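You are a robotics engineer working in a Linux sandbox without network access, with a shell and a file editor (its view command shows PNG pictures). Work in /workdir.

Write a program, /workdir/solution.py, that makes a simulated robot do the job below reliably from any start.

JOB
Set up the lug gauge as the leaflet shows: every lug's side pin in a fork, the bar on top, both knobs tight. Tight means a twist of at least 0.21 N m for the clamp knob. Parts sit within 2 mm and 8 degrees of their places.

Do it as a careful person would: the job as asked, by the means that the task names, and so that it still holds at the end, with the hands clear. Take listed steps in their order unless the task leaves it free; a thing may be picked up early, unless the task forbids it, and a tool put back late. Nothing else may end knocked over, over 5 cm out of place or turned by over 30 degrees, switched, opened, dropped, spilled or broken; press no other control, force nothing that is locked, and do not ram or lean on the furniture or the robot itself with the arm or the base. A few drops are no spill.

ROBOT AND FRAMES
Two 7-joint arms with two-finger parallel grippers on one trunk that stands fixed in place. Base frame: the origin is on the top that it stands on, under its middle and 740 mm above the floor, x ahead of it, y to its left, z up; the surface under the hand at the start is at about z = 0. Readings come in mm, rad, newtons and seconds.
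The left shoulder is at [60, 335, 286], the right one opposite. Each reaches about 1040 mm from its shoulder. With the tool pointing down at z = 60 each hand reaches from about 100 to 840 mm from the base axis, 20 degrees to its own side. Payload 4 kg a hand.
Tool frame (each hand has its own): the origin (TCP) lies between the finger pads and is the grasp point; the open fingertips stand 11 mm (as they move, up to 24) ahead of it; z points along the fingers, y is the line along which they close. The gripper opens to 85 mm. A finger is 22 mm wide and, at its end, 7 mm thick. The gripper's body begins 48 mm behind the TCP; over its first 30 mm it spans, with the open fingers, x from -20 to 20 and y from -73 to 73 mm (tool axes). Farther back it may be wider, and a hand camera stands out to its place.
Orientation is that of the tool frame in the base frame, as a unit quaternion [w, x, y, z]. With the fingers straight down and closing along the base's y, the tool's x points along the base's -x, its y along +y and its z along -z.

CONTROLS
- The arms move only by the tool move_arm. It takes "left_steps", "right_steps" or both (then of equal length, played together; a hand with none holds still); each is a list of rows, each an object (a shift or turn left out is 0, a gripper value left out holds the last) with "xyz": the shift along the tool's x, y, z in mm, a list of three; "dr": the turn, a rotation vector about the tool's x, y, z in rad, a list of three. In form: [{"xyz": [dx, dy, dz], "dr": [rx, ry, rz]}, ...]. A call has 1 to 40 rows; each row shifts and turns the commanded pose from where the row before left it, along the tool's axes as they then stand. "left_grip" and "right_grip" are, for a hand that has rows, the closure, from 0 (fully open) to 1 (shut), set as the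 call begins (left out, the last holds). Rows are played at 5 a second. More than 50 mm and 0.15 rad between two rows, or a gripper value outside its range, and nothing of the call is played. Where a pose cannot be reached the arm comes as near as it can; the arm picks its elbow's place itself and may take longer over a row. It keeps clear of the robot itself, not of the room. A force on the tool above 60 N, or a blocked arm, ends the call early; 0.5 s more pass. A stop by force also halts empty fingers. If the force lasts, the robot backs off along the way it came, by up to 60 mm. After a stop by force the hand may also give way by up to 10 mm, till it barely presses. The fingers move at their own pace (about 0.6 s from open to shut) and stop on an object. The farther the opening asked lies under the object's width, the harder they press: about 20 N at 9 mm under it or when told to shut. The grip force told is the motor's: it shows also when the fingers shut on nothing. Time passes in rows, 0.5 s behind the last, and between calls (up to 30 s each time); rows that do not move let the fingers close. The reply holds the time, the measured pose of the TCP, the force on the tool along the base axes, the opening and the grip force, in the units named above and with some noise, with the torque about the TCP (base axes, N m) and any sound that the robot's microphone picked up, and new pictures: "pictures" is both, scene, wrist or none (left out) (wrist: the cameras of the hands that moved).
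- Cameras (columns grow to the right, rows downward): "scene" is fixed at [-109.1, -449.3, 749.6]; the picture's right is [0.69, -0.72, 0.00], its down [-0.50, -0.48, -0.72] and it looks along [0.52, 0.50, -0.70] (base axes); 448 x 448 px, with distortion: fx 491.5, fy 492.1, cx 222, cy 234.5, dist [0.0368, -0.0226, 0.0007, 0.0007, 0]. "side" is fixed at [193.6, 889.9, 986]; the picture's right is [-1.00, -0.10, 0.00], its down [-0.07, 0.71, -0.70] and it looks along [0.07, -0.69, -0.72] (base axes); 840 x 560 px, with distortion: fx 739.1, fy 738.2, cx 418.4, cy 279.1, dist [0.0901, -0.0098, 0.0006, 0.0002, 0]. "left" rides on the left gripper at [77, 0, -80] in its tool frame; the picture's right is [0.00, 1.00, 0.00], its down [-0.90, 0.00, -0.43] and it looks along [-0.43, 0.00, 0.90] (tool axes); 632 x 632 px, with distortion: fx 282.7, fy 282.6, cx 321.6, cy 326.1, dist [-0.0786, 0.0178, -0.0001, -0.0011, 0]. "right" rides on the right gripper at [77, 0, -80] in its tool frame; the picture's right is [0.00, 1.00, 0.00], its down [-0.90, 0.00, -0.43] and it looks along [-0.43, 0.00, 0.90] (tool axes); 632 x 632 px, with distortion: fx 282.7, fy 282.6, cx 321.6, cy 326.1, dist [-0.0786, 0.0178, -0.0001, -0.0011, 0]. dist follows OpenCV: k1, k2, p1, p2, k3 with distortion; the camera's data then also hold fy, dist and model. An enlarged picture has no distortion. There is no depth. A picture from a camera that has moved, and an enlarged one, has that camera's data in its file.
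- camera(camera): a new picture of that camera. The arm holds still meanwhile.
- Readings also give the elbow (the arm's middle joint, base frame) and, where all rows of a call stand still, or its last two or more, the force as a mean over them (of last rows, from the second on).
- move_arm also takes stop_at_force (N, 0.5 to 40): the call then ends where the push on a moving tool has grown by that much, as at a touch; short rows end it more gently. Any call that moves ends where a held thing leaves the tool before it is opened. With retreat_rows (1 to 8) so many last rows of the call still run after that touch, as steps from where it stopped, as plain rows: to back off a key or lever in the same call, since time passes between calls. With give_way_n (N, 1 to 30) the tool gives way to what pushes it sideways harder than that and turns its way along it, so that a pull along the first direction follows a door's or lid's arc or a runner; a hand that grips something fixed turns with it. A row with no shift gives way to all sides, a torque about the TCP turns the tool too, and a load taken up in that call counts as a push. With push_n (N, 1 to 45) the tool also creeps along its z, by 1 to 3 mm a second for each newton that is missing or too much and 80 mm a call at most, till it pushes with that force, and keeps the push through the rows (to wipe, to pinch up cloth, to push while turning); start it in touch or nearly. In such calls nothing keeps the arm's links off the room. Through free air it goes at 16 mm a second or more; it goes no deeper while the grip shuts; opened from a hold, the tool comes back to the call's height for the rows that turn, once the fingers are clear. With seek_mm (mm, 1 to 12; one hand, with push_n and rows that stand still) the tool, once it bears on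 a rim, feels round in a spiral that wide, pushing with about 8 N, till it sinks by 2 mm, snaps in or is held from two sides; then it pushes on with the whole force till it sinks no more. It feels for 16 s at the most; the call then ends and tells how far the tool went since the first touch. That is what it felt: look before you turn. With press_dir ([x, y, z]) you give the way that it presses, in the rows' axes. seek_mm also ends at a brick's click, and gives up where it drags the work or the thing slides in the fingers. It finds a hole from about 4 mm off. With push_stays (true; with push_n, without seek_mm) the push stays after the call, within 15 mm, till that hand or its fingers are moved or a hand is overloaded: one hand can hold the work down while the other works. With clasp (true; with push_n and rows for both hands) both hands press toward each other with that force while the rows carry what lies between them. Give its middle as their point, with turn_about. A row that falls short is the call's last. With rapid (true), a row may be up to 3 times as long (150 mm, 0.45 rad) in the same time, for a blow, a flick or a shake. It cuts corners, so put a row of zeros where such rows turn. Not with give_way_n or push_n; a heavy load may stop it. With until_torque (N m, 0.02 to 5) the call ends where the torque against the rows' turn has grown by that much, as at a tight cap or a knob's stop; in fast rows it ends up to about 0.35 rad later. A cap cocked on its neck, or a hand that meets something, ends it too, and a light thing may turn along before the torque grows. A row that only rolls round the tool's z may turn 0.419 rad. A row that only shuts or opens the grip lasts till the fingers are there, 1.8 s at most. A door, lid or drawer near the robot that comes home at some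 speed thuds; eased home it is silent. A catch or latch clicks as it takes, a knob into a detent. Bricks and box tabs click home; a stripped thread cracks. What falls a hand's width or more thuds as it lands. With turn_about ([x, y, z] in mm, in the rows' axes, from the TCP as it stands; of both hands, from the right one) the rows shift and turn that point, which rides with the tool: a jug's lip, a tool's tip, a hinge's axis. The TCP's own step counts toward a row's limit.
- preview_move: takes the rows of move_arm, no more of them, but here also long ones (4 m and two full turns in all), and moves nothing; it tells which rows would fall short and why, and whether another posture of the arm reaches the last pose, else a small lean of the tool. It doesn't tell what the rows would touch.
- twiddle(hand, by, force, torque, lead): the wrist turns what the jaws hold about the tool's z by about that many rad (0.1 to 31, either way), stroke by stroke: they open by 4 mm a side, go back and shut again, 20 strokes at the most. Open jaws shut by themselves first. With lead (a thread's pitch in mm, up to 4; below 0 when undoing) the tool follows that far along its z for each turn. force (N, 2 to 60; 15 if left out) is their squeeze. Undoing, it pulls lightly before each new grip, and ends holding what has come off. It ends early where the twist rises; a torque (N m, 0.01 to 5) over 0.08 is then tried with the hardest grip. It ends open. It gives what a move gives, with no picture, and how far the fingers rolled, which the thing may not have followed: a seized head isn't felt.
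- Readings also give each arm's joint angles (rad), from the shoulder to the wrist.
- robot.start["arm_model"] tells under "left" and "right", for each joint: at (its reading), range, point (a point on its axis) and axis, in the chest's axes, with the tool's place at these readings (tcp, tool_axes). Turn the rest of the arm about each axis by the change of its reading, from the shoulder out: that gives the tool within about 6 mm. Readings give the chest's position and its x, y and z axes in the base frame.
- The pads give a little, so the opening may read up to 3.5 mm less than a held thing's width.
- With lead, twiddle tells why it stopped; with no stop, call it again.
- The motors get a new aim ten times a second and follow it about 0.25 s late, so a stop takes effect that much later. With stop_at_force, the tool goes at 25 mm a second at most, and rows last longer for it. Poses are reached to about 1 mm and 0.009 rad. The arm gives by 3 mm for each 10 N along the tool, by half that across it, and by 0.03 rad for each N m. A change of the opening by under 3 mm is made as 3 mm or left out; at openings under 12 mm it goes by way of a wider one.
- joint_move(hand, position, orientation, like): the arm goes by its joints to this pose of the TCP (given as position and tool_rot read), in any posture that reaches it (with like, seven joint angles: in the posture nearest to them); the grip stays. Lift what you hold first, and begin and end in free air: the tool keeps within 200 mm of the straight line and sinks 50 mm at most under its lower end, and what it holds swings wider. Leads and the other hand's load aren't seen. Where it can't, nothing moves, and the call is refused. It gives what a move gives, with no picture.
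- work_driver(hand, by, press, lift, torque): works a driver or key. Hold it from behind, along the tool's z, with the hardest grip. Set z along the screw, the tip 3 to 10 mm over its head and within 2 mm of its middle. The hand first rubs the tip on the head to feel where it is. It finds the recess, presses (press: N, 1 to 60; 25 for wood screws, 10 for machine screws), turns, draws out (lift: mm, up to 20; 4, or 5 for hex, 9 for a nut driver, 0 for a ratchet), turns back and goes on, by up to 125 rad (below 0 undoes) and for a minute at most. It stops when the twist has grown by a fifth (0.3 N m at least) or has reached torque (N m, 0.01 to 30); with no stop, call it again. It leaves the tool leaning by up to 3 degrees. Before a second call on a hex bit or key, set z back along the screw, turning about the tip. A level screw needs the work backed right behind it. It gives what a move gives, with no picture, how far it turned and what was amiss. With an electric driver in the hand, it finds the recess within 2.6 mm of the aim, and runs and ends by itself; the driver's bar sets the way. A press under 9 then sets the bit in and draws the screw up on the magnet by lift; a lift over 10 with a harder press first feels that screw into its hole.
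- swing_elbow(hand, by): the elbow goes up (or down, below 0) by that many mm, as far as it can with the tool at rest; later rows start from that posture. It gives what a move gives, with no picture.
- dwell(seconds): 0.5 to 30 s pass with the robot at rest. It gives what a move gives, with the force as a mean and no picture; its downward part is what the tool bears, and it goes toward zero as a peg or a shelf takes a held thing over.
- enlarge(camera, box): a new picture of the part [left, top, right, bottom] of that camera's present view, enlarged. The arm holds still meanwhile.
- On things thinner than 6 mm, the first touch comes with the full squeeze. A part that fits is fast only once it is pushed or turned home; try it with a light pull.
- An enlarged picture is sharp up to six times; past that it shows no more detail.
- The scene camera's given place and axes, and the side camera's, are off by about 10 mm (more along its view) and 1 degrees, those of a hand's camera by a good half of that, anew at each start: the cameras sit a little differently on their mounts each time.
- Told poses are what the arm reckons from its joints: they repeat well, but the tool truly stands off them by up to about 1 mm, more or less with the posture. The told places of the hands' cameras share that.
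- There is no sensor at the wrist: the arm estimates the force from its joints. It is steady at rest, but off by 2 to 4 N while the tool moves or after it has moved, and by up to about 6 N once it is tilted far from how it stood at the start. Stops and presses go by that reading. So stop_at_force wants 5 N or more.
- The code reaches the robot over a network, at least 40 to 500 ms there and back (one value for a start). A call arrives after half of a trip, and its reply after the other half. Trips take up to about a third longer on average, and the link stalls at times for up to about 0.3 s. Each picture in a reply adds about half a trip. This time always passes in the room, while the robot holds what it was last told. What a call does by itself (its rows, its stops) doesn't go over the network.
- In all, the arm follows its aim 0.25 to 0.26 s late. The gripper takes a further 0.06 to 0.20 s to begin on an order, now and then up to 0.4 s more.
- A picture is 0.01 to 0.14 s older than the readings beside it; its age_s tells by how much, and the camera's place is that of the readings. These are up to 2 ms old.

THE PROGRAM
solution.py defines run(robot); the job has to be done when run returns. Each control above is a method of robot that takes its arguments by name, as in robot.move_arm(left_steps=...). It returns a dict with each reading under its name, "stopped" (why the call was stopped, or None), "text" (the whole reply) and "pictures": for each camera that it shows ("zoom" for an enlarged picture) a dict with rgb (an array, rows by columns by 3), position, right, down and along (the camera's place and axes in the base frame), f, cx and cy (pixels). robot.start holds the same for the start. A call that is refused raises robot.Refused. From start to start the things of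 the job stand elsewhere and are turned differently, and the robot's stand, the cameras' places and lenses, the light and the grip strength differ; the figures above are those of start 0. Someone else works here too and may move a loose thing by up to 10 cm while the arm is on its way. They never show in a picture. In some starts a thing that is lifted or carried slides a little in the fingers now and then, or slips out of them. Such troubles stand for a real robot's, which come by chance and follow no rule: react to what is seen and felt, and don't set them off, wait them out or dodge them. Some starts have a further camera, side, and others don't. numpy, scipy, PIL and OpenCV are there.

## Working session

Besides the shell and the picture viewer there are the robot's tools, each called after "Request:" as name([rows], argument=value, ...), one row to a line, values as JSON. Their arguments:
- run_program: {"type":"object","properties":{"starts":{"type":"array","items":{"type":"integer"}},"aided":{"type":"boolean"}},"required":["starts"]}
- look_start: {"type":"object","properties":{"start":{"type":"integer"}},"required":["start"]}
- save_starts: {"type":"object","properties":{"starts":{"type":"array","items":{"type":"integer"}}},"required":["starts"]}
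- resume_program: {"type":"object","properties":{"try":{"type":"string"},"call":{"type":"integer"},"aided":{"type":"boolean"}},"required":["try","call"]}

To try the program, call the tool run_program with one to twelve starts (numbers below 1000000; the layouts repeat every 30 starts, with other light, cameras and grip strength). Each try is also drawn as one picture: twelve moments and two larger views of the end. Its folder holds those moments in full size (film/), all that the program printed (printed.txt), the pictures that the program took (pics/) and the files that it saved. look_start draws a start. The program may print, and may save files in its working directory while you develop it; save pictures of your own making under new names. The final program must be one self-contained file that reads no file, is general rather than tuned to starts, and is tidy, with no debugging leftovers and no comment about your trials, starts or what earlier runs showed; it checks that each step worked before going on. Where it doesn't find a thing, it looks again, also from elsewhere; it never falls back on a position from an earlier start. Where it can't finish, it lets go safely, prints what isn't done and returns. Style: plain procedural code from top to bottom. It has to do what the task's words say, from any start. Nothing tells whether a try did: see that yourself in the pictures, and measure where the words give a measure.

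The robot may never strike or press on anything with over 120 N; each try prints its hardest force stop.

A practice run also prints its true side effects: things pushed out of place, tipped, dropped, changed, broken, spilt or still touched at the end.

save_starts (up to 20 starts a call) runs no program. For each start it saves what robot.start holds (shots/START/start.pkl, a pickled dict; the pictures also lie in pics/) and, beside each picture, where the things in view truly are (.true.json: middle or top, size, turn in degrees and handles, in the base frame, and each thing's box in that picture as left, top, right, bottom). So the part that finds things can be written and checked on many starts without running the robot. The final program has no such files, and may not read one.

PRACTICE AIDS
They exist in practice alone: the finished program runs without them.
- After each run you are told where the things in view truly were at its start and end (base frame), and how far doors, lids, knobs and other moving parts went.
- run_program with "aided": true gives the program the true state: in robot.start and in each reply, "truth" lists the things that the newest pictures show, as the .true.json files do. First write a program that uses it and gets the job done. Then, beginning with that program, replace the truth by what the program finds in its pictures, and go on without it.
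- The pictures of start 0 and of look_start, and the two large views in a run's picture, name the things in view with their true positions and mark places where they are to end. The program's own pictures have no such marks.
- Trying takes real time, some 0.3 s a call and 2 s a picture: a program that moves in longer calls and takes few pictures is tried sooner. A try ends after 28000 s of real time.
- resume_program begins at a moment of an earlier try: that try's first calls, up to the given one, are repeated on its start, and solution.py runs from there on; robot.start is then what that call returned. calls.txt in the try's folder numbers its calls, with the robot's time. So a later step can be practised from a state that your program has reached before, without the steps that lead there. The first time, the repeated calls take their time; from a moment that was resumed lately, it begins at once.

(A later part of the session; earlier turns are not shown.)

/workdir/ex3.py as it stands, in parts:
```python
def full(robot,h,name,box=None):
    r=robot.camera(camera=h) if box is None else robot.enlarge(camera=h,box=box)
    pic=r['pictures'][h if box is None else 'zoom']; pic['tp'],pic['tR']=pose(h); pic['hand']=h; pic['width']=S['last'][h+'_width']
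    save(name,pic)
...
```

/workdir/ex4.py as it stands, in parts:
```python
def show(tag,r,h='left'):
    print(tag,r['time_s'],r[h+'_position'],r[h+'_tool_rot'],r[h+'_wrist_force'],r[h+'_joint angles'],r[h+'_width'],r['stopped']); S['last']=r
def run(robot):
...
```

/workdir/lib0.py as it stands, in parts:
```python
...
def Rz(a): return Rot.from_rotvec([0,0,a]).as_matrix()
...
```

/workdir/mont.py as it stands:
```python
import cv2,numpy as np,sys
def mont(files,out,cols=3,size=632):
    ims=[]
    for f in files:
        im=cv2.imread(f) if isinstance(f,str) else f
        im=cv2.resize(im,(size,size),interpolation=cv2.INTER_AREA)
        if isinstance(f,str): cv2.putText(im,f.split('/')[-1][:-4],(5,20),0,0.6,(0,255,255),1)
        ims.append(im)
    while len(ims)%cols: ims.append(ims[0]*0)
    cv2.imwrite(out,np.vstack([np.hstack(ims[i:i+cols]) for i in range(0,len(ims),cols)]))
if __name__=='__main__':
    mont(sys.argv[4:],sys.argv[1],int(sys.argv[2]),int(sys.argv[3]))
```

View /workdir/pics/a.png

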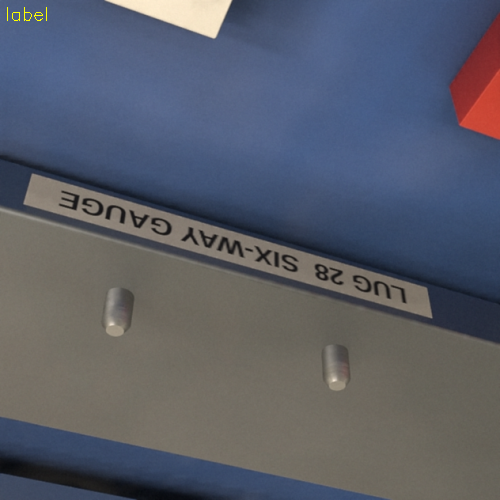

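```bash
cd /workdir
python3 -c "
import cv2,numpy as np
np.set_printoptions(precision=1,suppress=True)
H=cv2.getPerspectiveTransform(np.float32([[346,35],[582,139],[362,629],[134,532]]),np.float32([[-52,-24.5],[-52,24.5],[52,24.5],[52,-24.5]]))
P=np.float32([[[341,137],[201,463],[408,141],[337,305],[268,463],[455,120],[537,153],[423,196],[503,228],[383,283],[465,314],[352,355],[432,386],[449,232],[489,249],[376,398],[414,415]]])
print(cv2.perspectiveTransform(P,H)[0].tolist().__class__, cv2.perspectiveTransform(P,H)[0].T)
H=cv2.getPerspectiveTransform(np.float32([[190,473],[47,354],[299,53],[442,169]]),np.float32([[-52,-24.5],[-52,24.5],[52,24.5],[52,-24.5]]))
P=np.float32([[[233,380],[359,227],[194,361],[276,261],[358,162],[94,348],[118,368]]])
print(cv2.perspectiveTransform(P,H)[0].T)
# base, from left_cal0 (480 px montage)
H=cv2.getPerspectiveTransform(np.float32([[77,202],[84,281],[397,292],[408,213]]),np.float32([[145,-36],[145,36],[-145,36],[-145,-36]]))
P=np.float32([[[142,222],[218,224],[274,226],[332,228],[101,253],[381,263]]])
print(cv2.perspectiveTransform(P,H)[0].T)
"
cat > vis.py <<'EOF'
import numpy as np, cv2
from scipy.spatial import ConvexHull
from scipy.spatial.transform import Rotation


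def frame(R=np.eye(3), p=(0, 0, 0)):
    T = np.eye(4)
    T[:3, :3], T[:3, 3] = R, p
    return T


def turn(v):
    return Rotation.from_rotvec(v).as_matrix()


def rotvec(R):
    return Rotation.from_matrix(R[:3, :3]).as_rotvec()


def at(x=0.0, y=0.0, z=0.0, yaw=0.0):
    return frame(turn([0, 0, yaw]), (x, y, z))


def step_of(v):
    return frame(turn(v[3:6]), v[:3])


def put(T, P):
    return np.asarray(P, float) @ T[:3, :3].T + T[:3, 3]


inv = np.linalg.inv
norm = np.linalg.norm


def box(x0, x1, y0, y1, z0, z1):
    return np.array([[x, y, z] for x in (x0, x1) for y in (y0, y1) for z in (z0, z1)], float)


def lathe(x, y, profile, sides=16):
    a = np.arange(sides) * 2 * np.pi / sides
    return np.vstack([np.c_[x + r * np.cos(a), y + r * np.sin(a), np.full(sides, z)] for r, z in profile])


def make_model(solids, holes=(), pitch=1.0):
    """Points along the edges of a union of convex solids; holes are (x, y, z, radius, side) rims."""
    planes, rows = [], []
    for k, pts in enumerate(solids):
        hull = ConvexHull(pts)
        planes.append(np.unique(hull.equations.round(5), axis=0))
        for i, near in enumerate(hull.neighbors):
            for c, j in enumerate(near):
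                n1, n2 = hull.equations[i, :3], hull.equations[j, :3]
                if j > i and n1 @ n2 < 0.9999:
                    a, b = pts[np.delete(hull.simplices[i], c)]
                    n = max(1, round(norm(b - a) / pitch))
                    t = (b - a) / norm(b - a)
                    rows += [np.r_[a + (b - a) * (m + 0.5) / n, t, n1, n2, n1 @ n2 < 0.75, k] for m in range(n)]
    for k, (x, y, z, r, side) in enumerate(holes):
        for a in np.linspace(0, 2 * np.pi, max(16, round(9 * r / pitch)), endpoint=False):
            rows.append([x + r * np.cos(a), y + r * np.sin(a), z, -np.sin(a), np.cos(a), 0, 0, 0, side, 0, 0, side, 1, -1 - k])
    E = np.array(rows)
    model = {'solids': solids, 'holes': holes, 'planes': np.vstack(planes),
             'first': np.cumsum([0] + [len(p) for p in planes[:-1]])}
    P, N1, N2 = E[:, :3], E[:, 6:9], E[:, 9:12]
    E = E[~(inside(model, P + 0.15 * N1 - 0.05 * N2) | inside(model, P + 0.15 * N2 - 0.05 * N1))]
    model.update(P=E[:, :3], T=E[:, 3:6], N1=E[:, 6:9], N2=E[:, 9:12], sharp=E[:, 12] > 0, part=E[:, 13].astype(int))
    return model


def inside(model, P, margin=0.0):
    d = P @ model['planes'][:, :3].T + model['planes'][:, 3]
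    return (np.maximum.reduceat(d, model['first'], axis=1) < margin).any(axis=1)


def hidden(model, P, eye, margin=-0.08):
    """Which of the points the model hides from the eye (all in the model's frame)."""
    s = P @ model['planes'][:, :3].T + model['planes'][:, 3] - margin
    d = (eye - P) @ model['planes'][:, :3].T + 1e-9
    t = -s / d
    enter = np.maximum.reduceat(np.where(d < 0, t, 0), model['first'], axis=1)
    leave = np.minimum.reduceat(np.where(d > 0, t, 1), model['first'], axis=1)
    return (np.maximum(enter, 0) < leave).any(axis=1)


def pixels(view, C):
    """Picture places of points given in the camera's frame."""
    return C[:, :2] / np.maximum(C[:, 2:], 1.0) * view['f'] + view['c']


def seen_edges(model, view, T, covers=()):
    """Indices of the edge points in view with the model at T in the camera's frame."""
    eye = inv(T)[:3, 3]
    ray = eye - model['P']
    ray /= norm(ray, axis=1)[:, None]
    f1, f2 = (ray * model['N1']).sum(1), (ray * model['N2']).sum(1)
    u = pixels(view, put(T, model['P']))
    ok = (f1 * f2 < 0) | (model['sharp'] & (f1 > 0) & (f2 > 0))
    ok &= (np.abs((ray * model['T']).sum(1)) < 0.95) & (u > 4).all(1) & (u < view['size'] - 5).all(1)
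    i = np.flatnonzero(ok)
    i = i[~hidden(model, model['P'][i], eye)]
    for other, To, margin in covers:
        back = inv(To)
        i = i[~hidden(other, put(back @ T, model['P'][i]), back[:3, 3], margin)]
    return i


def edge_profiles(model, view, T, i, reach):
    """Strength of the picture's edges across each edge point, within reach (mm) either way."""
    C = put(T, model['P'][i])
    u = pixels(view, C)
    t = pixels(view, put(T, model['P'][i] + 0.1 * model['T'][i])) - u
    t /= norm(t, axis=1)[:, None]
    n = np.c_[-t[:, 1], t[:, 0]]
    scale = view['f'] / C[:, 2]
    half = int(np.clip(reach * scale.max() + 3, 5, 70))
    s = np.arange(-half, half + 1, dtype=float)
    line = 0
    for along in (-2, 0, 2):
        q = (u[:, None] + along * t[:, None] + s[None, :, None] * n[:, None]).astype(np.float32)
        line = line + cv2.remap(view['img'], q[..., 0], q[..., 1], cv2.INTER_LINEAR, borderMode=cv2.BORDER_REPLICATE)
    g = norm(line[:, 2:] - line[:, :-2], axis=2) / 3
    left, mid, right = g[:, :-2], g[:, 1:-1], g[:, 2:]
    peak = (mid > left) & (mid >= right)
    place = s[2:-2] + np.where(peak, 0.5 * (left - right) / np.minimum(left - 2 * mid + right, -1e-6), 0)
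    strength = np.where(peak, mid ** 2 / (mid ** 2 + view['grain'] ** 2) * (0.6 + 0.4 * mid / (mid + 25)), 0)
    return {'P': model['P'][i], 'u': u, 'n': n, 'scale': scale, 'place': place / scale[:, None], 'strength': strength}


def edge_shift(prof, view, T):
    return ((pixels(view, put(T, prof['P'])) - prof['u']) * prof['n']).sum(1) / prof['scale']


def edge_pull(prof, shift, sigma):
    """For each edge point: how far off (mm) the likely picture edge lies, and how much it counts."""
    off = prof['place'] - shift[:, None]
    sigma = np.maximum(sigma, 0.7 / prof['scale'])[:, None]
    w = prof['strength'] * np.exp(-0.5 * (off / sigma) ** 2)
    total = w.sum(1)
    return (w * off).sum(1) / (total + 1e-9), total / (total + 0.25), w.max(1)


def make_view(pic):
    img = cv2.GaussianBlur(np.sqrt(pic['rgb'].astype(np.float32) + 4) * 16, (0, 0), 0.8)
    noise = np.median(norm(img[:, 2:] - img[:, :-2], axis=2))
    return {'img': img, 'rgb': pic['rgb'], 'f': pic['f'], 'c': np.array([pic['cx'], pic['cy']]),
            'size': np.array(img.shape[1::-1]), 'grain': max(3.0, 2.5 * noise),
            'told': frame(np.c_[pic['right'], pic['down'], pic['along']], pic['position'])}
EOF
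```

```text
<class 'list'> [[-34.2  34.1 -38.6  -4.7  28.9 -45.7 -46.2 -30.2 -30.8 -12.1 -12.9   3.
    2.4 -26.  -26.1   8.8   9. ]
 [-17.8 -17.7  -5.7  -5.7  -5.7   0.9  17.7   1.1  17.6   0.8  17.7   0.9
   17.5   8.5  16.8   8.5  16.6]]
[[-26.1  26.1 -28.8   5.3  39.4 -42.9 -42.9]
 [-17.6 -17.4  -6.5  -6.3  -6.2  16.    7.7]]
[[  88.4   20.8  -28.9  -80.2  127.1 -127. ]
 [ -20.4  -20.9  -20.8  -20.8    8.9    9.3]]
```

```bash
cd /workdir; cat > cad.py <<'EOF'
from vis import *
import pickle,glob
from scipy.spatial import cKDTree
np.set_printoptions(precision=2,suppress=True,linewidth=200)
D=dict(bx=145,by=36,bz=16,dy=-21,d1=21,d2=89,d3=-29,d4=-81,dr=3,dh=10,dtr=2,dc=2,sx=127,sy=8,sr=4,sh=48,str=3,sc=1.2,
 kx=52,ky=24.5,kz=12,hy=-17.5,hw=34,hr_=26,hrad=3.6,n0=-38,pitch=34,py=-5.5,pr=1.7,ph=5,ptr=1.0,pc=1.2,
 r0=1,r1=17.5,ri=6,ro=8.5,rh=2,rh2=3.2,f0=9.5,f1=13.5,fy=11.5,fi=2.5,fo=5,fh=6.5,fh2=8,fto=5.5,
 Lx=140,Ly=9,Lz=10,Lh=4.8,Ls=2.8,Lsx=127,
 c0=5,c1=5,cy=5,cz=12,tz=2.5,tx=17,tr=5,thr=2.1,tpr=1.75,tph=16,spz=6.5,spr=1.8,spl=16,colr=2.3,coll=7.5,
 nr=15,nz0=5,nz=15,nh=4.4,hub=8,
 gx=11,gt=7.5,gl=37.5,gz=24,gi=0,gc=3)
def base(D):
    s=[box(-D['bx'],D['bx'],-D['by'],D['by'],-D['bz'],0)]
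    s+=[lathe(D[k],D['dy'],[(D['dr'],0),(D['dr'],D['dh']-D['dc']),(D['dtr'],D['dh'])]) for k in ('d1','d2','d3','d4')]
    s+=[lathe(k*D['sx'],D['sy'],[(D['sr'],0),(D['sr'],D['sh']-D['sc']),(D['str'],D['sh'])]) for k in (-1,1)]
    return make_model(s,pitch=1.5)
def block(D,m):
    z=D['kz']; s=[box(-D['kx'],D['kx'],-D['ky'],D['ky'],0,z)]
    for i in range(3):
        x=m*(D['n0']+i*D['pitch'])
        s.append(lathe(x,D['py'],[(D['pr'],z),(D['pr'],z+D['ph']-D['pc']),(D['ptr'],z+D['ph'])],12))
        for k in (-1,1):
            s.append(np.array([[x+k*a,y,z+b] for y in (D['r0'],D['r1']) for a,b in ((D['ri'],0),(D['ro'],0),(D['ri'],D['rh']),(D['ro'],D['rh']),((D['ri']+D['ro'])/2,D['rh2']))]))
            s.append(np.array([[x+m*a,D['fy']+k*y,z+b] for a in (D['f0'],D['f1']) for y,b in ((D['fi'],0),(D['fo'],0),(D['fi'],D['fh']),(D['fto'],D['fh2']))]))
    w=D['hw'] if m>0 else D['hr_']
    return make_model(s,[(k*w,D['hy'],z,D['hrad'],1) for k in (-1,1)],1.0)
def bar(D):
    return make_model([box(-D['Lx'],D['Lx'],-D['Ly'],D['Ly'],0,D['Lz'])],[(k*D['Lsx'],0,D['Lz'],D['Lh'],1) for k in (-1,1)]+[(k*D['pitch'],0,D['Lz'],D['Ls'],1) for k in (-2.5,-1.5,-.5,.5,1.5,2.5)],1.5)
def lug(D,m):
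    t=lathe(D['tx'],0,[(D['tr'],0),(D['tr'],D['tz'])])
    side=lambda prof: lathe(0,D['spz'],prof,12)[:,[0,2,1]]*[1,m,1]
    s=[box(-D['c0'],D['c1'],-D['cy'],D['cy'],0,D['cz']),np.vstack([box(0,1,-D['tr'],D['tr'],0,D['tz']),t]),
       lathe(0,0,[(D['tpr'],11),(D['tpr'],D['tph']-.5),(D['tpr']-.5,D['tph'])],12),side([(D['spr'],4),(D['spr'],D['spl']-.5),(D['spr']-.5,D['spl'])]),side([(D['colr'],4),(D['colr'],D['coll'])])]
    return make_model(s,[(D['tx'],0,D['tz'],D['thr'],1),(D['tx'],0,0,D['thr'],-1)],0.5)
def knob(D):
    return make_model([lathe(0,0,[(D['nr'],D['nz0']),(D['nr'],D['nz'])],12),lathe(0,0,[(D['hub'],0),(D['hub'],D['nz0'])],12)],[(0,0,D['nz'],D['nh'],1)],0.8)
BUILD=dict(base=base,white=lambda D:block(D,1),red=lambda D:block(D,-1),bar=bar,gold=lambda D:lug(D,-1),black=lambda D:lug(D,1),knob=knob)
def load(f):
    p=pickle.load(open(f,'rb')); v=make_view(p); v['hand']=p['hand']; v['name']=f; v['tool']=frame(p['tR'],p['tp']); v['width']=p['width']; return v
def draw(v,items,scale=1):
    im=cv2.resize(v['rgb'][...,::-1],None,fx=scale,fy=scale,interpolation=cv2.INTER_CUBIC).copy()
    for model,T in items:
        i=seen_edges(model,v,T)
        for u in (pixels(v,put(T,model['P'][i]))+.5)*scale-.5: cv2.circle(im,tuple((u*16).round().astype(int)),8,(0,255,0),-1,cv2.LINE_AA,4)
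    return im
def bundle(obs,poses,cams,D,free,sig,free_cam=True,viewsig=0,verbose=True):
    """obs: (view,posekey); poses: key->(modelname,T); cams: key->correction"""
    pk=list(poses); ck=list(cams); views=list({id(v):v for v,_ in obs}.values()); vid={id(v):i for i,v in enumerate(views)}
    for v in views: v.setdefault('d',np.eye(4))
    o_c=6*len(pk); o_v=o_c+6*len(ck); o_d=o_v+6*len(views); n=o_d+len(free)
    for sigma in sig:
        names={poses[k][0] for k in pk}; M={m:BUILD[m](D) for m in names}; dP={}
        for m in names:
            dP[m]=[]
            for f in free:
                M2=BUILD[m]({**D,f:D[f]+0.01}); key=lambda M:np.c_[M['P'],3*(M['N1']+M['N2'])]
                d,j=cKDTree(key(M2)).query(key(M[m])); dd=(M2['P'][j]-M[m]['P'])/0.01; dd-=M[m]['T']*(dd*M[m]['T']).sum(1)[:,None]; dd[norm(dd,axis=1)>4]=0; dP[m].append(dd)
        profs=[]
        TT=lambda v,k: inv(v['told']@cams[v['cam']]@v['d'])@poses[k][1]
        for v,k in obs:
            T=TT(v,k); m=M[poses[k][0]]; i=seen_edges(m,v,T,v.get('covers',())); 
            profs.append((edge_profiles(m,v,T,i,3*sigma+.5),i) if len(i)>5 else None)
        H=np.zeros((n,n)); g=np.zeros(n); rs=[]
        for (v,k),pi in zip(obs,profs):
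            if pi is None: continue
            pr,i=pi; T=TT(v,k); s0=edge_shift(pr,v,T); r,w,q=edge_pull(pr,s0,sigma); J=np.zeros((len(r),n))
            for a in range(6):
                e=np.zeros(6); e[a]=1e-3 if a<3 else 1e-5
                J[:,6*pk.index(k)+a]=(edge_shift(pr,v,T@step_of(e))-s0)/e[a]
                jc=(edge_shift(pr,v,inv(step_of(e))@T)-s0)/e[a]
                J[:,o_c+6*ck.index(v['cam'])+a]=jc; J[:,o_v+6*vid[id(v)]+a]=jc
            for a,f in enumerate(free):
                J[:,o_d+a]=(edge_shift({**pr,'P':pr['P']+0.01*dP[poses[k][0]][a][i]},v,T)-s0)/0.01
            w=w*np.minimum(pr['scale']/3,2)
            H+=J.T@(w[:,None]*J); g+=J.T@(w*r); rs.append((np.sqrt((w*r*r).sum()/w.sum()),q.mean()))
        lam=np.r_[np.tile([.01]*3+[10]*3,len(pk)),np.tile([.01]*3+[100]*3 if free_cam else [1e12]*6,len(ck)),np.tile([1/viewsig**2]*3+[(300/viewsig)**2]*3 if viewsig else [1e12]*6,len(views)),np.full(len(free),3.)]
        for j,v in enumerate(views):
            if viewsig: g[o_v+6*j:o_v+6*j+6]-=lam[o_v+6*j:o_v+6*j+6]*np.r_[v['d'][:3,3],rotvec(v['d'])]
        x=np.linalg.solve(H+np.diag(lam),g)*1.3
        for j,k in enumerate(pk): poses[k]=(poses[k][0],poses[k][1]@step_of(x[6*j:6*j+6]))
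        for j,k in enumerate(ck): cams[k]=cams[k]@step_of(x[o_c+6*j:o_c+6*j+6])
        for j,v in enumerate(views): v['d']=v['d']@step_of(x[o_v+6*j:o_v+6*j+6])
        for a,f in enumerate(free): D[f]+=x[o_d+a]
    if verbose:
        print('rms,q',np.mean(rs,0))
        for k in pk: print(k,poses[k][1][:3,3],np.degrees(Rotation.from_matrix(poses[k][1][:3,:3]).as_euler('xyz')))
        for k in ck: print(k,cams[k][:3,3],np.degrees(rotvec(cams[k])))
        if free: print({f:round(float(D[f]),2) for f in free})
    return TT
EOF
cat > f1.py <<'EOF'
from cad import *
from mont import mont
V=[load(f) for f in sorted(glob.glob('runs/006_start3/*_cal*.pkl'))]
y=np.radians(-92)
poses={}; obs=[]
for h in ('left','right'):
  poses.update({h+'base':('base',at(383,-3,26,y)),h+'bar':('bar',at(470,-6,18,y)),h+'red':('red',at(278,75,10,y)),h+'white':('white',at(273,-74,10,y))})
for v in V:
    v['cam']=v['hand']; obs+=[(v,k) for k in poses if k.startswith(v['hand'])]
cams={'left':np.eye(4),'right':np.eye(4)}
bundle(obs,poses,cams,D,[],[4]*6+[2]*6+[1]*5)
bundle(obs,poses,cams,D,['bz','sh','sx','sy','dy','dh'],[1]*4+[.5]*4)
TT=bundle(obs,poses,cams,D,['bz','sh','sx','sy','dy','dh','d1','d2','d3','d4','dr','dtr','sr','str','Lh','Ls','Lsx','pitch','kz','hw','hr_','hy','hrad'],[.5]*3+[.3]*4,viewsig=0.05)
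for v in V: print(v['name'][-14:],v['d'][:3,3],np.degrees(rotvec(v['d'])))
M={k:BUILD[k](D) for k in BUILD}
mont([draw(v,[(M[poses[k][0]],TT(v,k)) for k in poses if k.startswith(v['hand'])],2) for v in (V[1],V[7])],'pics/a.png',2,1000)
pickle.dump((D,cams,poses),open('f1.pkl','wb'))
EOF
time python3 f1.py
```

```text
rms,q [0.53 0.64]
leftbase [383.03  -2.61  25.62] [ -0.98   0.31 -91.99]
leftbar [470.58  -5.42  17.97] [  3.88   0.16 -91.98]
leftred [277.29  76.42  10.36] [ -1.21   0.28 -92.04]
leftwhite [271.06 -73.3    8.34] [ -6.15  -1.5  -91.34]
rightbase [383.34  -2.67  25.19] [ -0.86  -0.2  -91.73]
rightbar [470.97  -5.66  17.62] [  3.56  -0.05 -91.73]
rightred [277.1   75.31   9.35] [ -0.87   0.37 -91.87]
rightwhite [272.37 -74.76   9.11] [ -1.56  -0.59 -91.43]
left [ 1.46 -0.44  8.77] [-0.53 -0.16 -0.12]
right [-0.8  -2.9   0.24] [-0.02 -0.42  0.04]
rms,q [0.41 0.54]
leftbase [382.72  -2.35  25.43] [  0.21   0.15 -91.88]
leftbar [470.46  -5.33  17.88] [  3.28   0.13 -91.86]
leftred [277.42  76.15  10.5 ] [ -0.78   0.12 -91.88]
leftwhite [272.5  -73.61  10.15] [ -0.58  -0.58 -91.64]
rightbase [383.02  -2.94  24.94] [  0.24  -0.11 -91.73]
rightbar [470.73  -5.63  17.55] [  2.78  -0.01 -91.69]
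rightred [277.41  75.17   9.55] [ -0.55   0.23 -91.82]
rightwhite [272.95 -74.79   9.6 ] [ -0.48  -0.36 -91.52]
left [ 1.35 -0.36  8.96] [-0.51 -0.14 -0.26]
right [-0.87 -2.91  0.6 ] [-0.02 -0.4   0.02]
{'bz': 12.41, 'sh': 48.77, 'sx': 128.36, 'sy': 9.26, 'dy': -19.91, 'dh': 9.62}
rms,q [0.34 0.58]
leftbase [382.75  -2.25  25.29] [  0.19   0.13 -91.91]
leftbar [470.28  -5.18  17.89] [  2.75   0.1  -91.9 ]
leftred [277.71  76.19  11.07] [ -0.55   0.15 -91.86]
leftwhite [272.85 -73.73  11.08] [ -0.11   0.22 -91.94]
rightbase [383.05  -2.99  24.95] [  0.26  -0.13 -91.63]
rightbar [470.65  -5.54  17.68] [  2.73  -0.04 -91.6 ]
rightred [277.56  75.09  10.36] [ -0.47  -0.31 -91.46]
rightwhite [273.39 -75.06  10.57] [ -0.14  -0.15 -91.6 ]
left [ 1.46 -0.36  9.23] [-0.51 -0.17 -0.24]
right [-0.93 -2.95  0.7 ] [-0.05 -0.39 -0.08]
{'bz': 12.12, 'sh': 48.91, 'sx': 128.22, 'sy': 9.26, 'dy': -19.9, 'dh': 9.65, 'd1': 21.05, 'd2': 89.14, 'd3': -29.03, 'd4': -81.01, 'dr': 3.0, 'dtr': 1.59, 'sr': 3.87, 'str': 3.04, 'Lh': 3.88, 'Ls': 2.18, 'Lsx': 128.21, 'pitch': 33.48, 'kz': 11.45, 'hw': 33.94, 'hr_': 25.99, 'hy': -17.43, 'hrad': 2.87}
/left_cal0.pkl [-0.    0.01 -0.03] [-0. -0. -0.]
/left_cal1.pkl [ 0.    0.03 -0.02] [-0.01  0.    0.  ]
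/left_cal2.pkl [ 0.05 -0.04 -0.01] [0.01 0.01 0.  ]
/left_cal3.pkl [-0.22 -0.04 -0.  ] [ 0.01 -0.03 -0.01]
/left_cal4.pkl [ 0.16  0.03 -0.02] [-0.    0.02  0.01]
/left_cal5.pkl [-0.03 -0.06  0.  ] [ 0.01 -0.   -0.  ]
/left_cal6.pkl [0.   0.04 0.02] [-0.01 -0.    0.  ]
/left_cal7.pkl [-0.04  0.01  0.03] [ 0.   -0.01  0.  ]
/left_cal8.pkl [0.08 0.02 0.02] [-0.    0.02  0.  ]
right_cal0.pkl [-0.   -0.03 -0.02] [ 0. -0.  0.]
right_cal1.pkl [-0.03  0.07  0.04] [-0.01 -0.01 -0.  ]
right_cal2.pkl [ 0.   -0.04 -0.  ] [0. 0. 0.]
right_cal3.pkl [-0.03  0.01  0.  ] [-0.   -0.01 -0.  ]
right_cal4.pkl [ 0.01 -0.01 -0.05] [ 0.  0. -0.]
right_cal5.pkl [0.08 0.02 0.02] [-0.    0.01 -0.  ]
right_cal6.pkl [-0.01  0.02 -0.  ] [-0. -0.  0.]
right_cal7.pkl [-0.02 -0.03  0.01] [ 0.01 -0.   -0.  ]
right_cal8.pkl [ 0.   -0.01  0.  ] [ 0. -0.  0.]
real	0m40.493s
user	1m18.226s
sys	0m0.244s
```

View /workdir/pics/a.png

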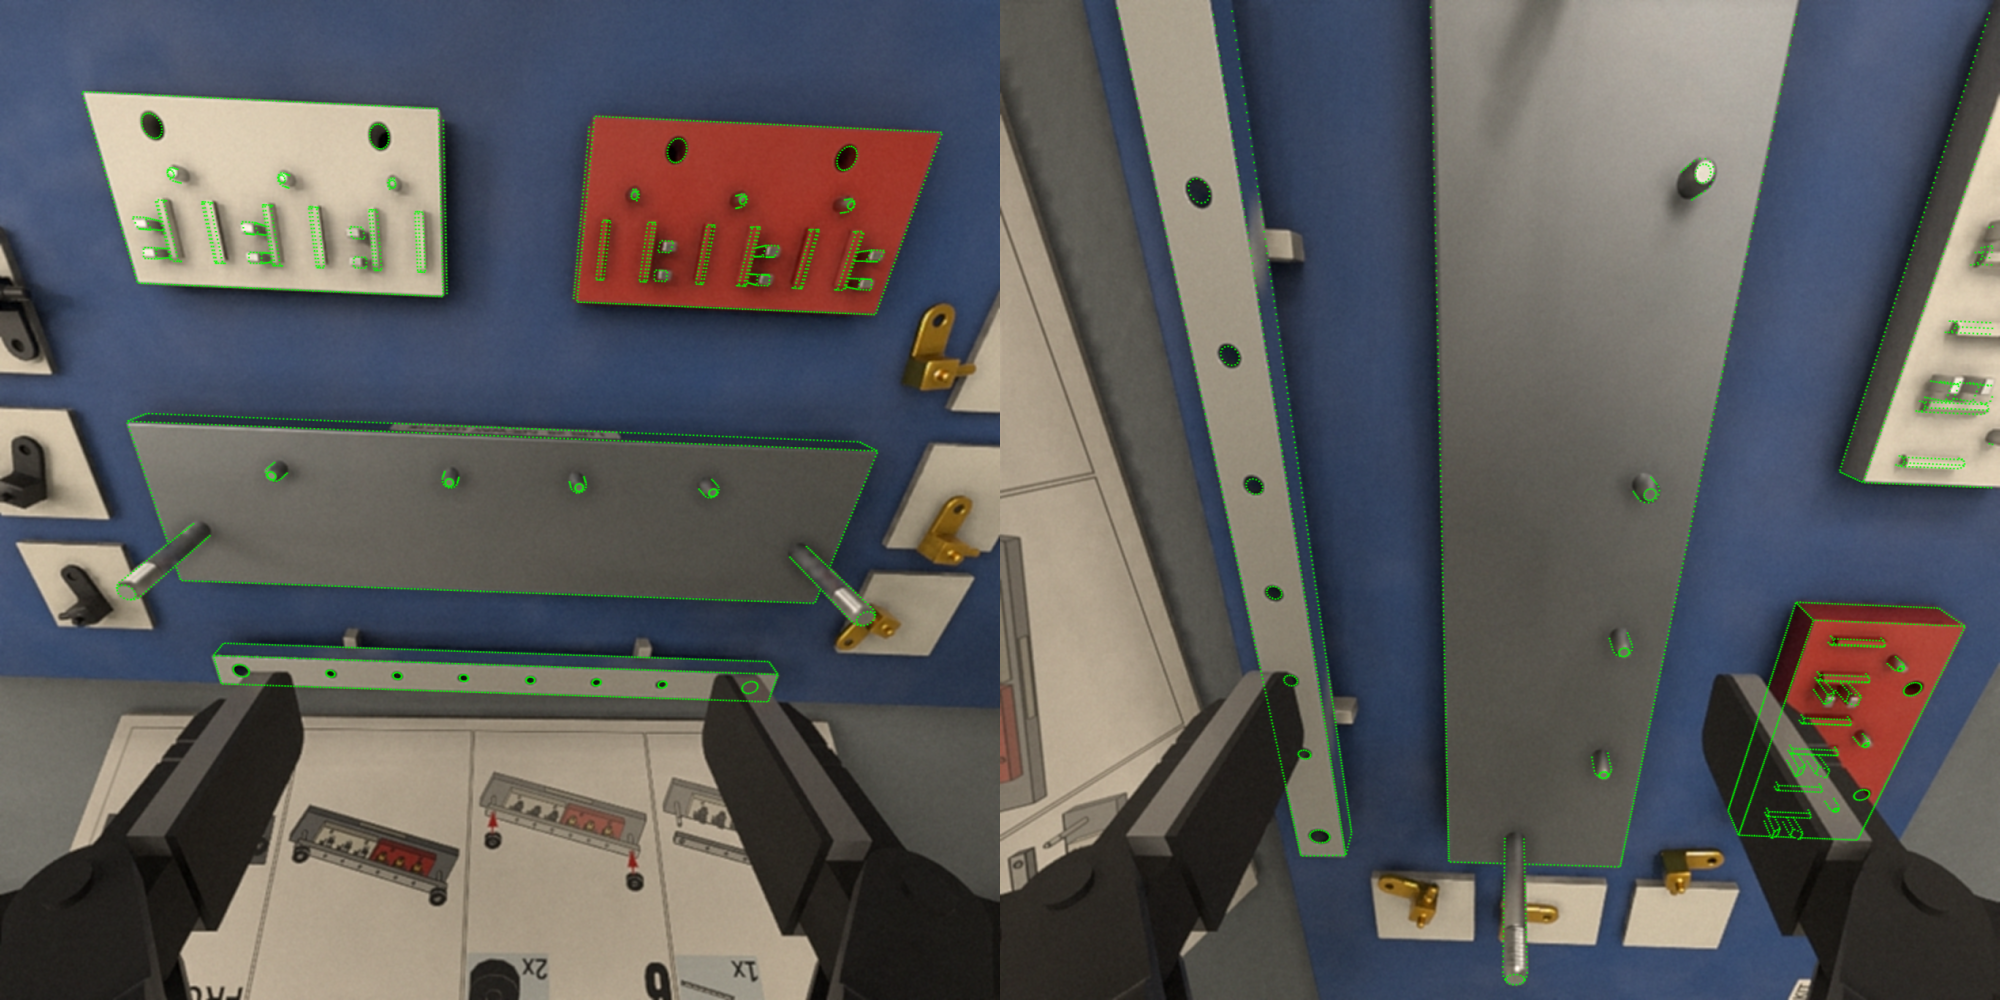

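```bash
cd /workdir; cat >> cad.py <<'EOF'
def tipz(w): return 24.3-57.15+np.sqrt(57.15**2-(w/2-5.5)**2)
def finger(D,m):
    a=np.linspace(0,np.pi/2,5); r=D['gc']
    prof=[(k*(D['gx']-r+r*np.cos(t)),-r+r*np.sin(t)) for t in a for k in (-1,1)]+[(k*D['gx'],-D['gl']) for k in (-1,1)]
    return make_model([np.array([[x,m*y,z] for x,z in prof for y in (0,D['gt'])])],[],0.5)
BUILD['f+']=lambda D:finger(D,1); BUILD['f-']=lambda D:finger(D,-1)
EOF
cat > f2.py <<'EOF'
from cad import *
from mont import mont
D0,cams,poses=pickle.load(open('f1.pkl','rb'))
D['gc']=6
ims=[]
for h in ('left','right'):
    C=[load(f) for f in sorted(glob.glob(f'runs/006_start3/{h}_*.pkl'))]
    Ms=[inv(v['tool'])@v['told'] for v in C]
    mount=frame(Rotation.from_matrix([m[:3,:3] for m in Ms]).mean().as_matrix(),np.mean([m[:3,3] for m in Ms],0))
    print(h,mount[:3,3],(mount@cams[h])[:3,3])
    V=[v for v in C if '_fin' in v['name']]
    for v in V:
        v['told']=mount; v['cam']=h
        ims.append(draw(v,[(BUILD[k](D),inv(mount@cams[h])@at(0,s*v['width']/2,tipz(v['width']))) for k,s in (('f+',1),('f-',-1))],2))
mont([ims[i] for i in (1,5,9,13)],'pics/a.png',2,800)
EOF
python3 f2.py
```

```text
left [ 76.91   0.17 -79.09] [ 73.27   1.62 -70.6 ]
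right [ 76.11   0.9  -81.1 ] [ 78.47  -0.02 -79.2 ]
```

View /workdir/pics/a.png

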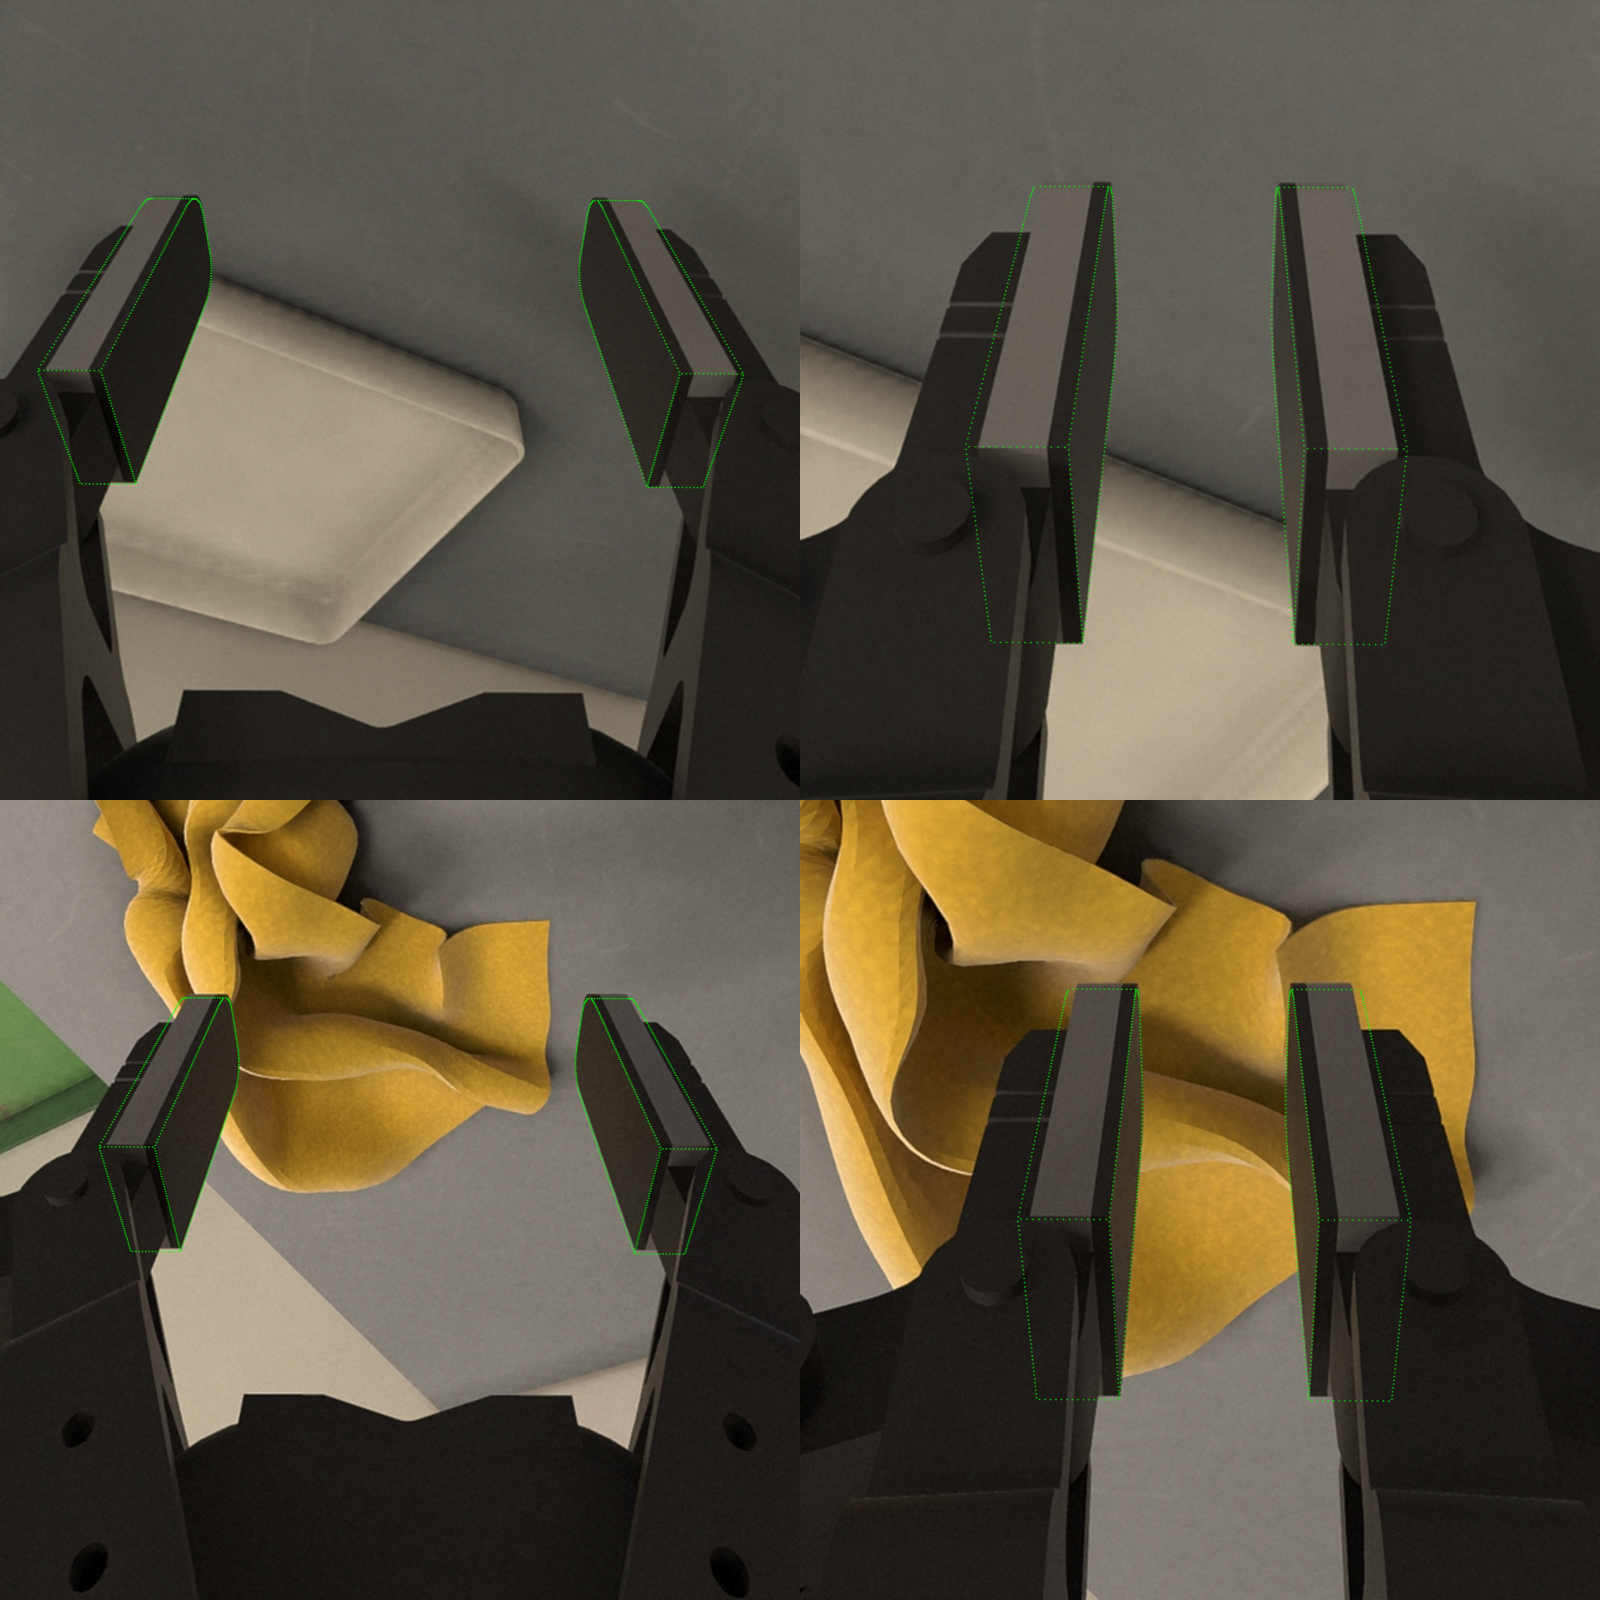

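```bash
cd /workdir; export OMP_NUM_THREADS=1 OPENBLAS_NUM_THREADS=1; cat > f3.py <<'EOF'
from cad import *
from mont import mont
D.update(bz=15,sh=49,sx=128,sy=9,dy=-20,dh=10,dtr=1.6,hrad=3.2)
V=[load(f) for f in sorted(glob.glob('runs/005_start0/*.pkl')) if 'knob' not in f and 'stud5' not in f]
def lugpose(c,yaw,m): return at(c[0],c[1],c[2]-8,np.radians(yaw))@at(-8.5,-m*5.5,0)
poses={'white':('white',at(213,-143,10,np.radians(-23))),'black':('black',lugpose((322,-225,22),160,1)),'gold':('gold',lugpose((257,142,18),98,-1)),'stud':('base',at(335,-20,25,-np.pi/2)),
 'red':('red',at(139,101,16,np.radians(140))@frame(turn([0,.1,0]))@at(0,0,-10))}
obs=[]
for v in V:
    v['cam']=v['hand']; k=v['name'].split('/')[-1][:-5]; obs.append((v,k))
cams={'left':np.eye(4),'right':np.eye(4)}
bundle(obs,poses,cams,D,[],[4]*6+[2]*6+[1]*6)
blk=['kz','hw','hr_','hy','hrad','n0','pitch','py','pr','ph','ptr','r0','r1','ri','ro','rh','rh2','f0','f1','fy','fi','fo','fh','fh2','fto']
lg=['c0','cy','cz','tz','tx','tr','thr','tpr','tph','spz','spr','spl','colr','coll']
bundle(obs,poses,cams,D,blk+lg,[.7]*4+[.4]*4,viewsig=.1)
TT=bundle(obs,poses,cams,D,blk+lg+['sr','str','sc'],[.25]*4+[.15]*4,viewsig=.1)
M={k:BUILD[k](D) for k in BUILD}
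pick=lambda n:[(v,k) for v,k in obs if v['name'].endswith(n+'.pkl')][0]
mont([draw(v,[(M[poses[k][0]],TT(v,k))],2) for v,k in map(pick,('white5','red3','gold3','black5'))],'pics/a.png',2,900)
pickle.dump((D,cams,poses),open('f3.pkl','wb'))
EOF
time python3 f3.py
```

```text
rms,q [0.29 0.62]
white [ 212.31 -144.03    6.63] [-10.01   0.09 -23.06]
black [ 333.89 -222.67   15.15] [-10.59   3.87 159.13]
gold [254.33 135.13   7.  ] [-11.3  -12.27 100.94]
stud [336.28 -19.37  23.91] [ -0.17   0.46 -89.15]
red [139.53 101.22   6.33] [ -4.33   5.33 141.05]
left [-4.73 -2.11 -2.44] [ 0.99  1.05 -0.58]
right [-4.51 12.27  3.93] [ 6.1  -0.76 -1.05]
rms,q [0.18 0.52]
white [ 212.59 -143.78    6.94] [ -9.13   0.55 -20.64]
black [ 333.45 -222.08   15.  ] [-11.71   2.12 163.18]
gold [253.86 135.46   7.32] [-11.   -13.57 101.32]
stud [335.3  -19.3   24.32] [ -0.11   0.29 -89.58]
red [139.54 100.99   6.96] [ -4.43   4.98 140.66]
left [-3.12 -4.07 -1.66] [ 0.41  0.53 -0.29]
right [-6.36 10.43  5.88] [ 5.52 -0.03 -3.19]
{'kz': 11.85, 'hw': 34.08, 'hr_': 26.02, 'hy': -17.46, 'hrad': 3.32, 'n0': -38.05, 'pitch': 33.66, 'py': -5.51, 'pr': 1.83, 'ph': 4.58, 'ptr': 0.76, 'r0': 1.12, 'r1': 16.81, 'ri': 6.47, 'ro': 8.02, 'rh': 1.55, 'rh2': 2.14, 'f0': 9.89, 'f1': 13.93, 'fy': 11.41, 'fi': 2.65, 'fo': 4.79, 'fh': 7.39, 'fh2': 7.46, 'fto': 5.1, 'c0': 5.01, 'cy': 4.97, 'cz': 11.47, 'tz': 1.44, 'tx': 16.77, 'tr': 5.11, 'thr': 1.79, 'tpr': 1.92, 'tph': 15.04, 'spz': 6.77, 'spr': 1.36, 'spl': 15.94, 'colr': 1.97, 'coll': 7.24}
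rms,q [0.12 0.35]
white [ 212.62 -143.88    7.21] [ -9.44   0.62 -20.98]
black [ 333.41 -221.99   15.52] [-12.28   2.3  163.59]
gold [253.66 135.31   7.69] [-10.16 -13.21 100.49]
stud [335.03 -19.21  24.41] [ -0.07   0.33 -89.69]
red [139.57 101.04   6.88] [ -4.47   4.95 140.48]
left [-2.74 -4.41 -1.6 ] [ 0.28  0.42 -0.18]
right [-6.03  9.82  6.32] [ 5.26 -0.14 -3.18]
{'kz': 11.95, 'hw': 33.91, 'hr_': 26.03, 'hy': -17.49, 'hrad': 3.34, 'n0': -37.96, 'pitch': 33.54, 'py': -5.67, 'pr': 1.91, 'ph': 4.55, 'ptr': 0.66, 'r0': 1.29, 'r1': 16.56, 'ri': 6.56, 'ro': 7.81, 'rh': 1.45, 'rh2': 2.18, 'f0': 10.07, 'f1': 13.96, 'fy': 11.55, 'fi': 2.72, 'fo': 4.92, 'fh': 7.43, 'fh2': 7.43, 'fto': 5.07, 'c0': 5.09, 'cy': 4.96, 'cz': 11.27, 'tz': 1.37, 'tx': 16.8, 'tr': 5.2, 'thr': 1.89, 'tpr': 1.94, 'tph': 14.6, 'spz': 6.64, 'spr': 1.42, 'spl': 16.09, 'colr': 1.97, 'coll': 7.1, 'sr': 4.01, 'str': 3.18, 'sc': 1.84}
real	1m47.209s
user	1m44.678s
sys	0m0.454s
```

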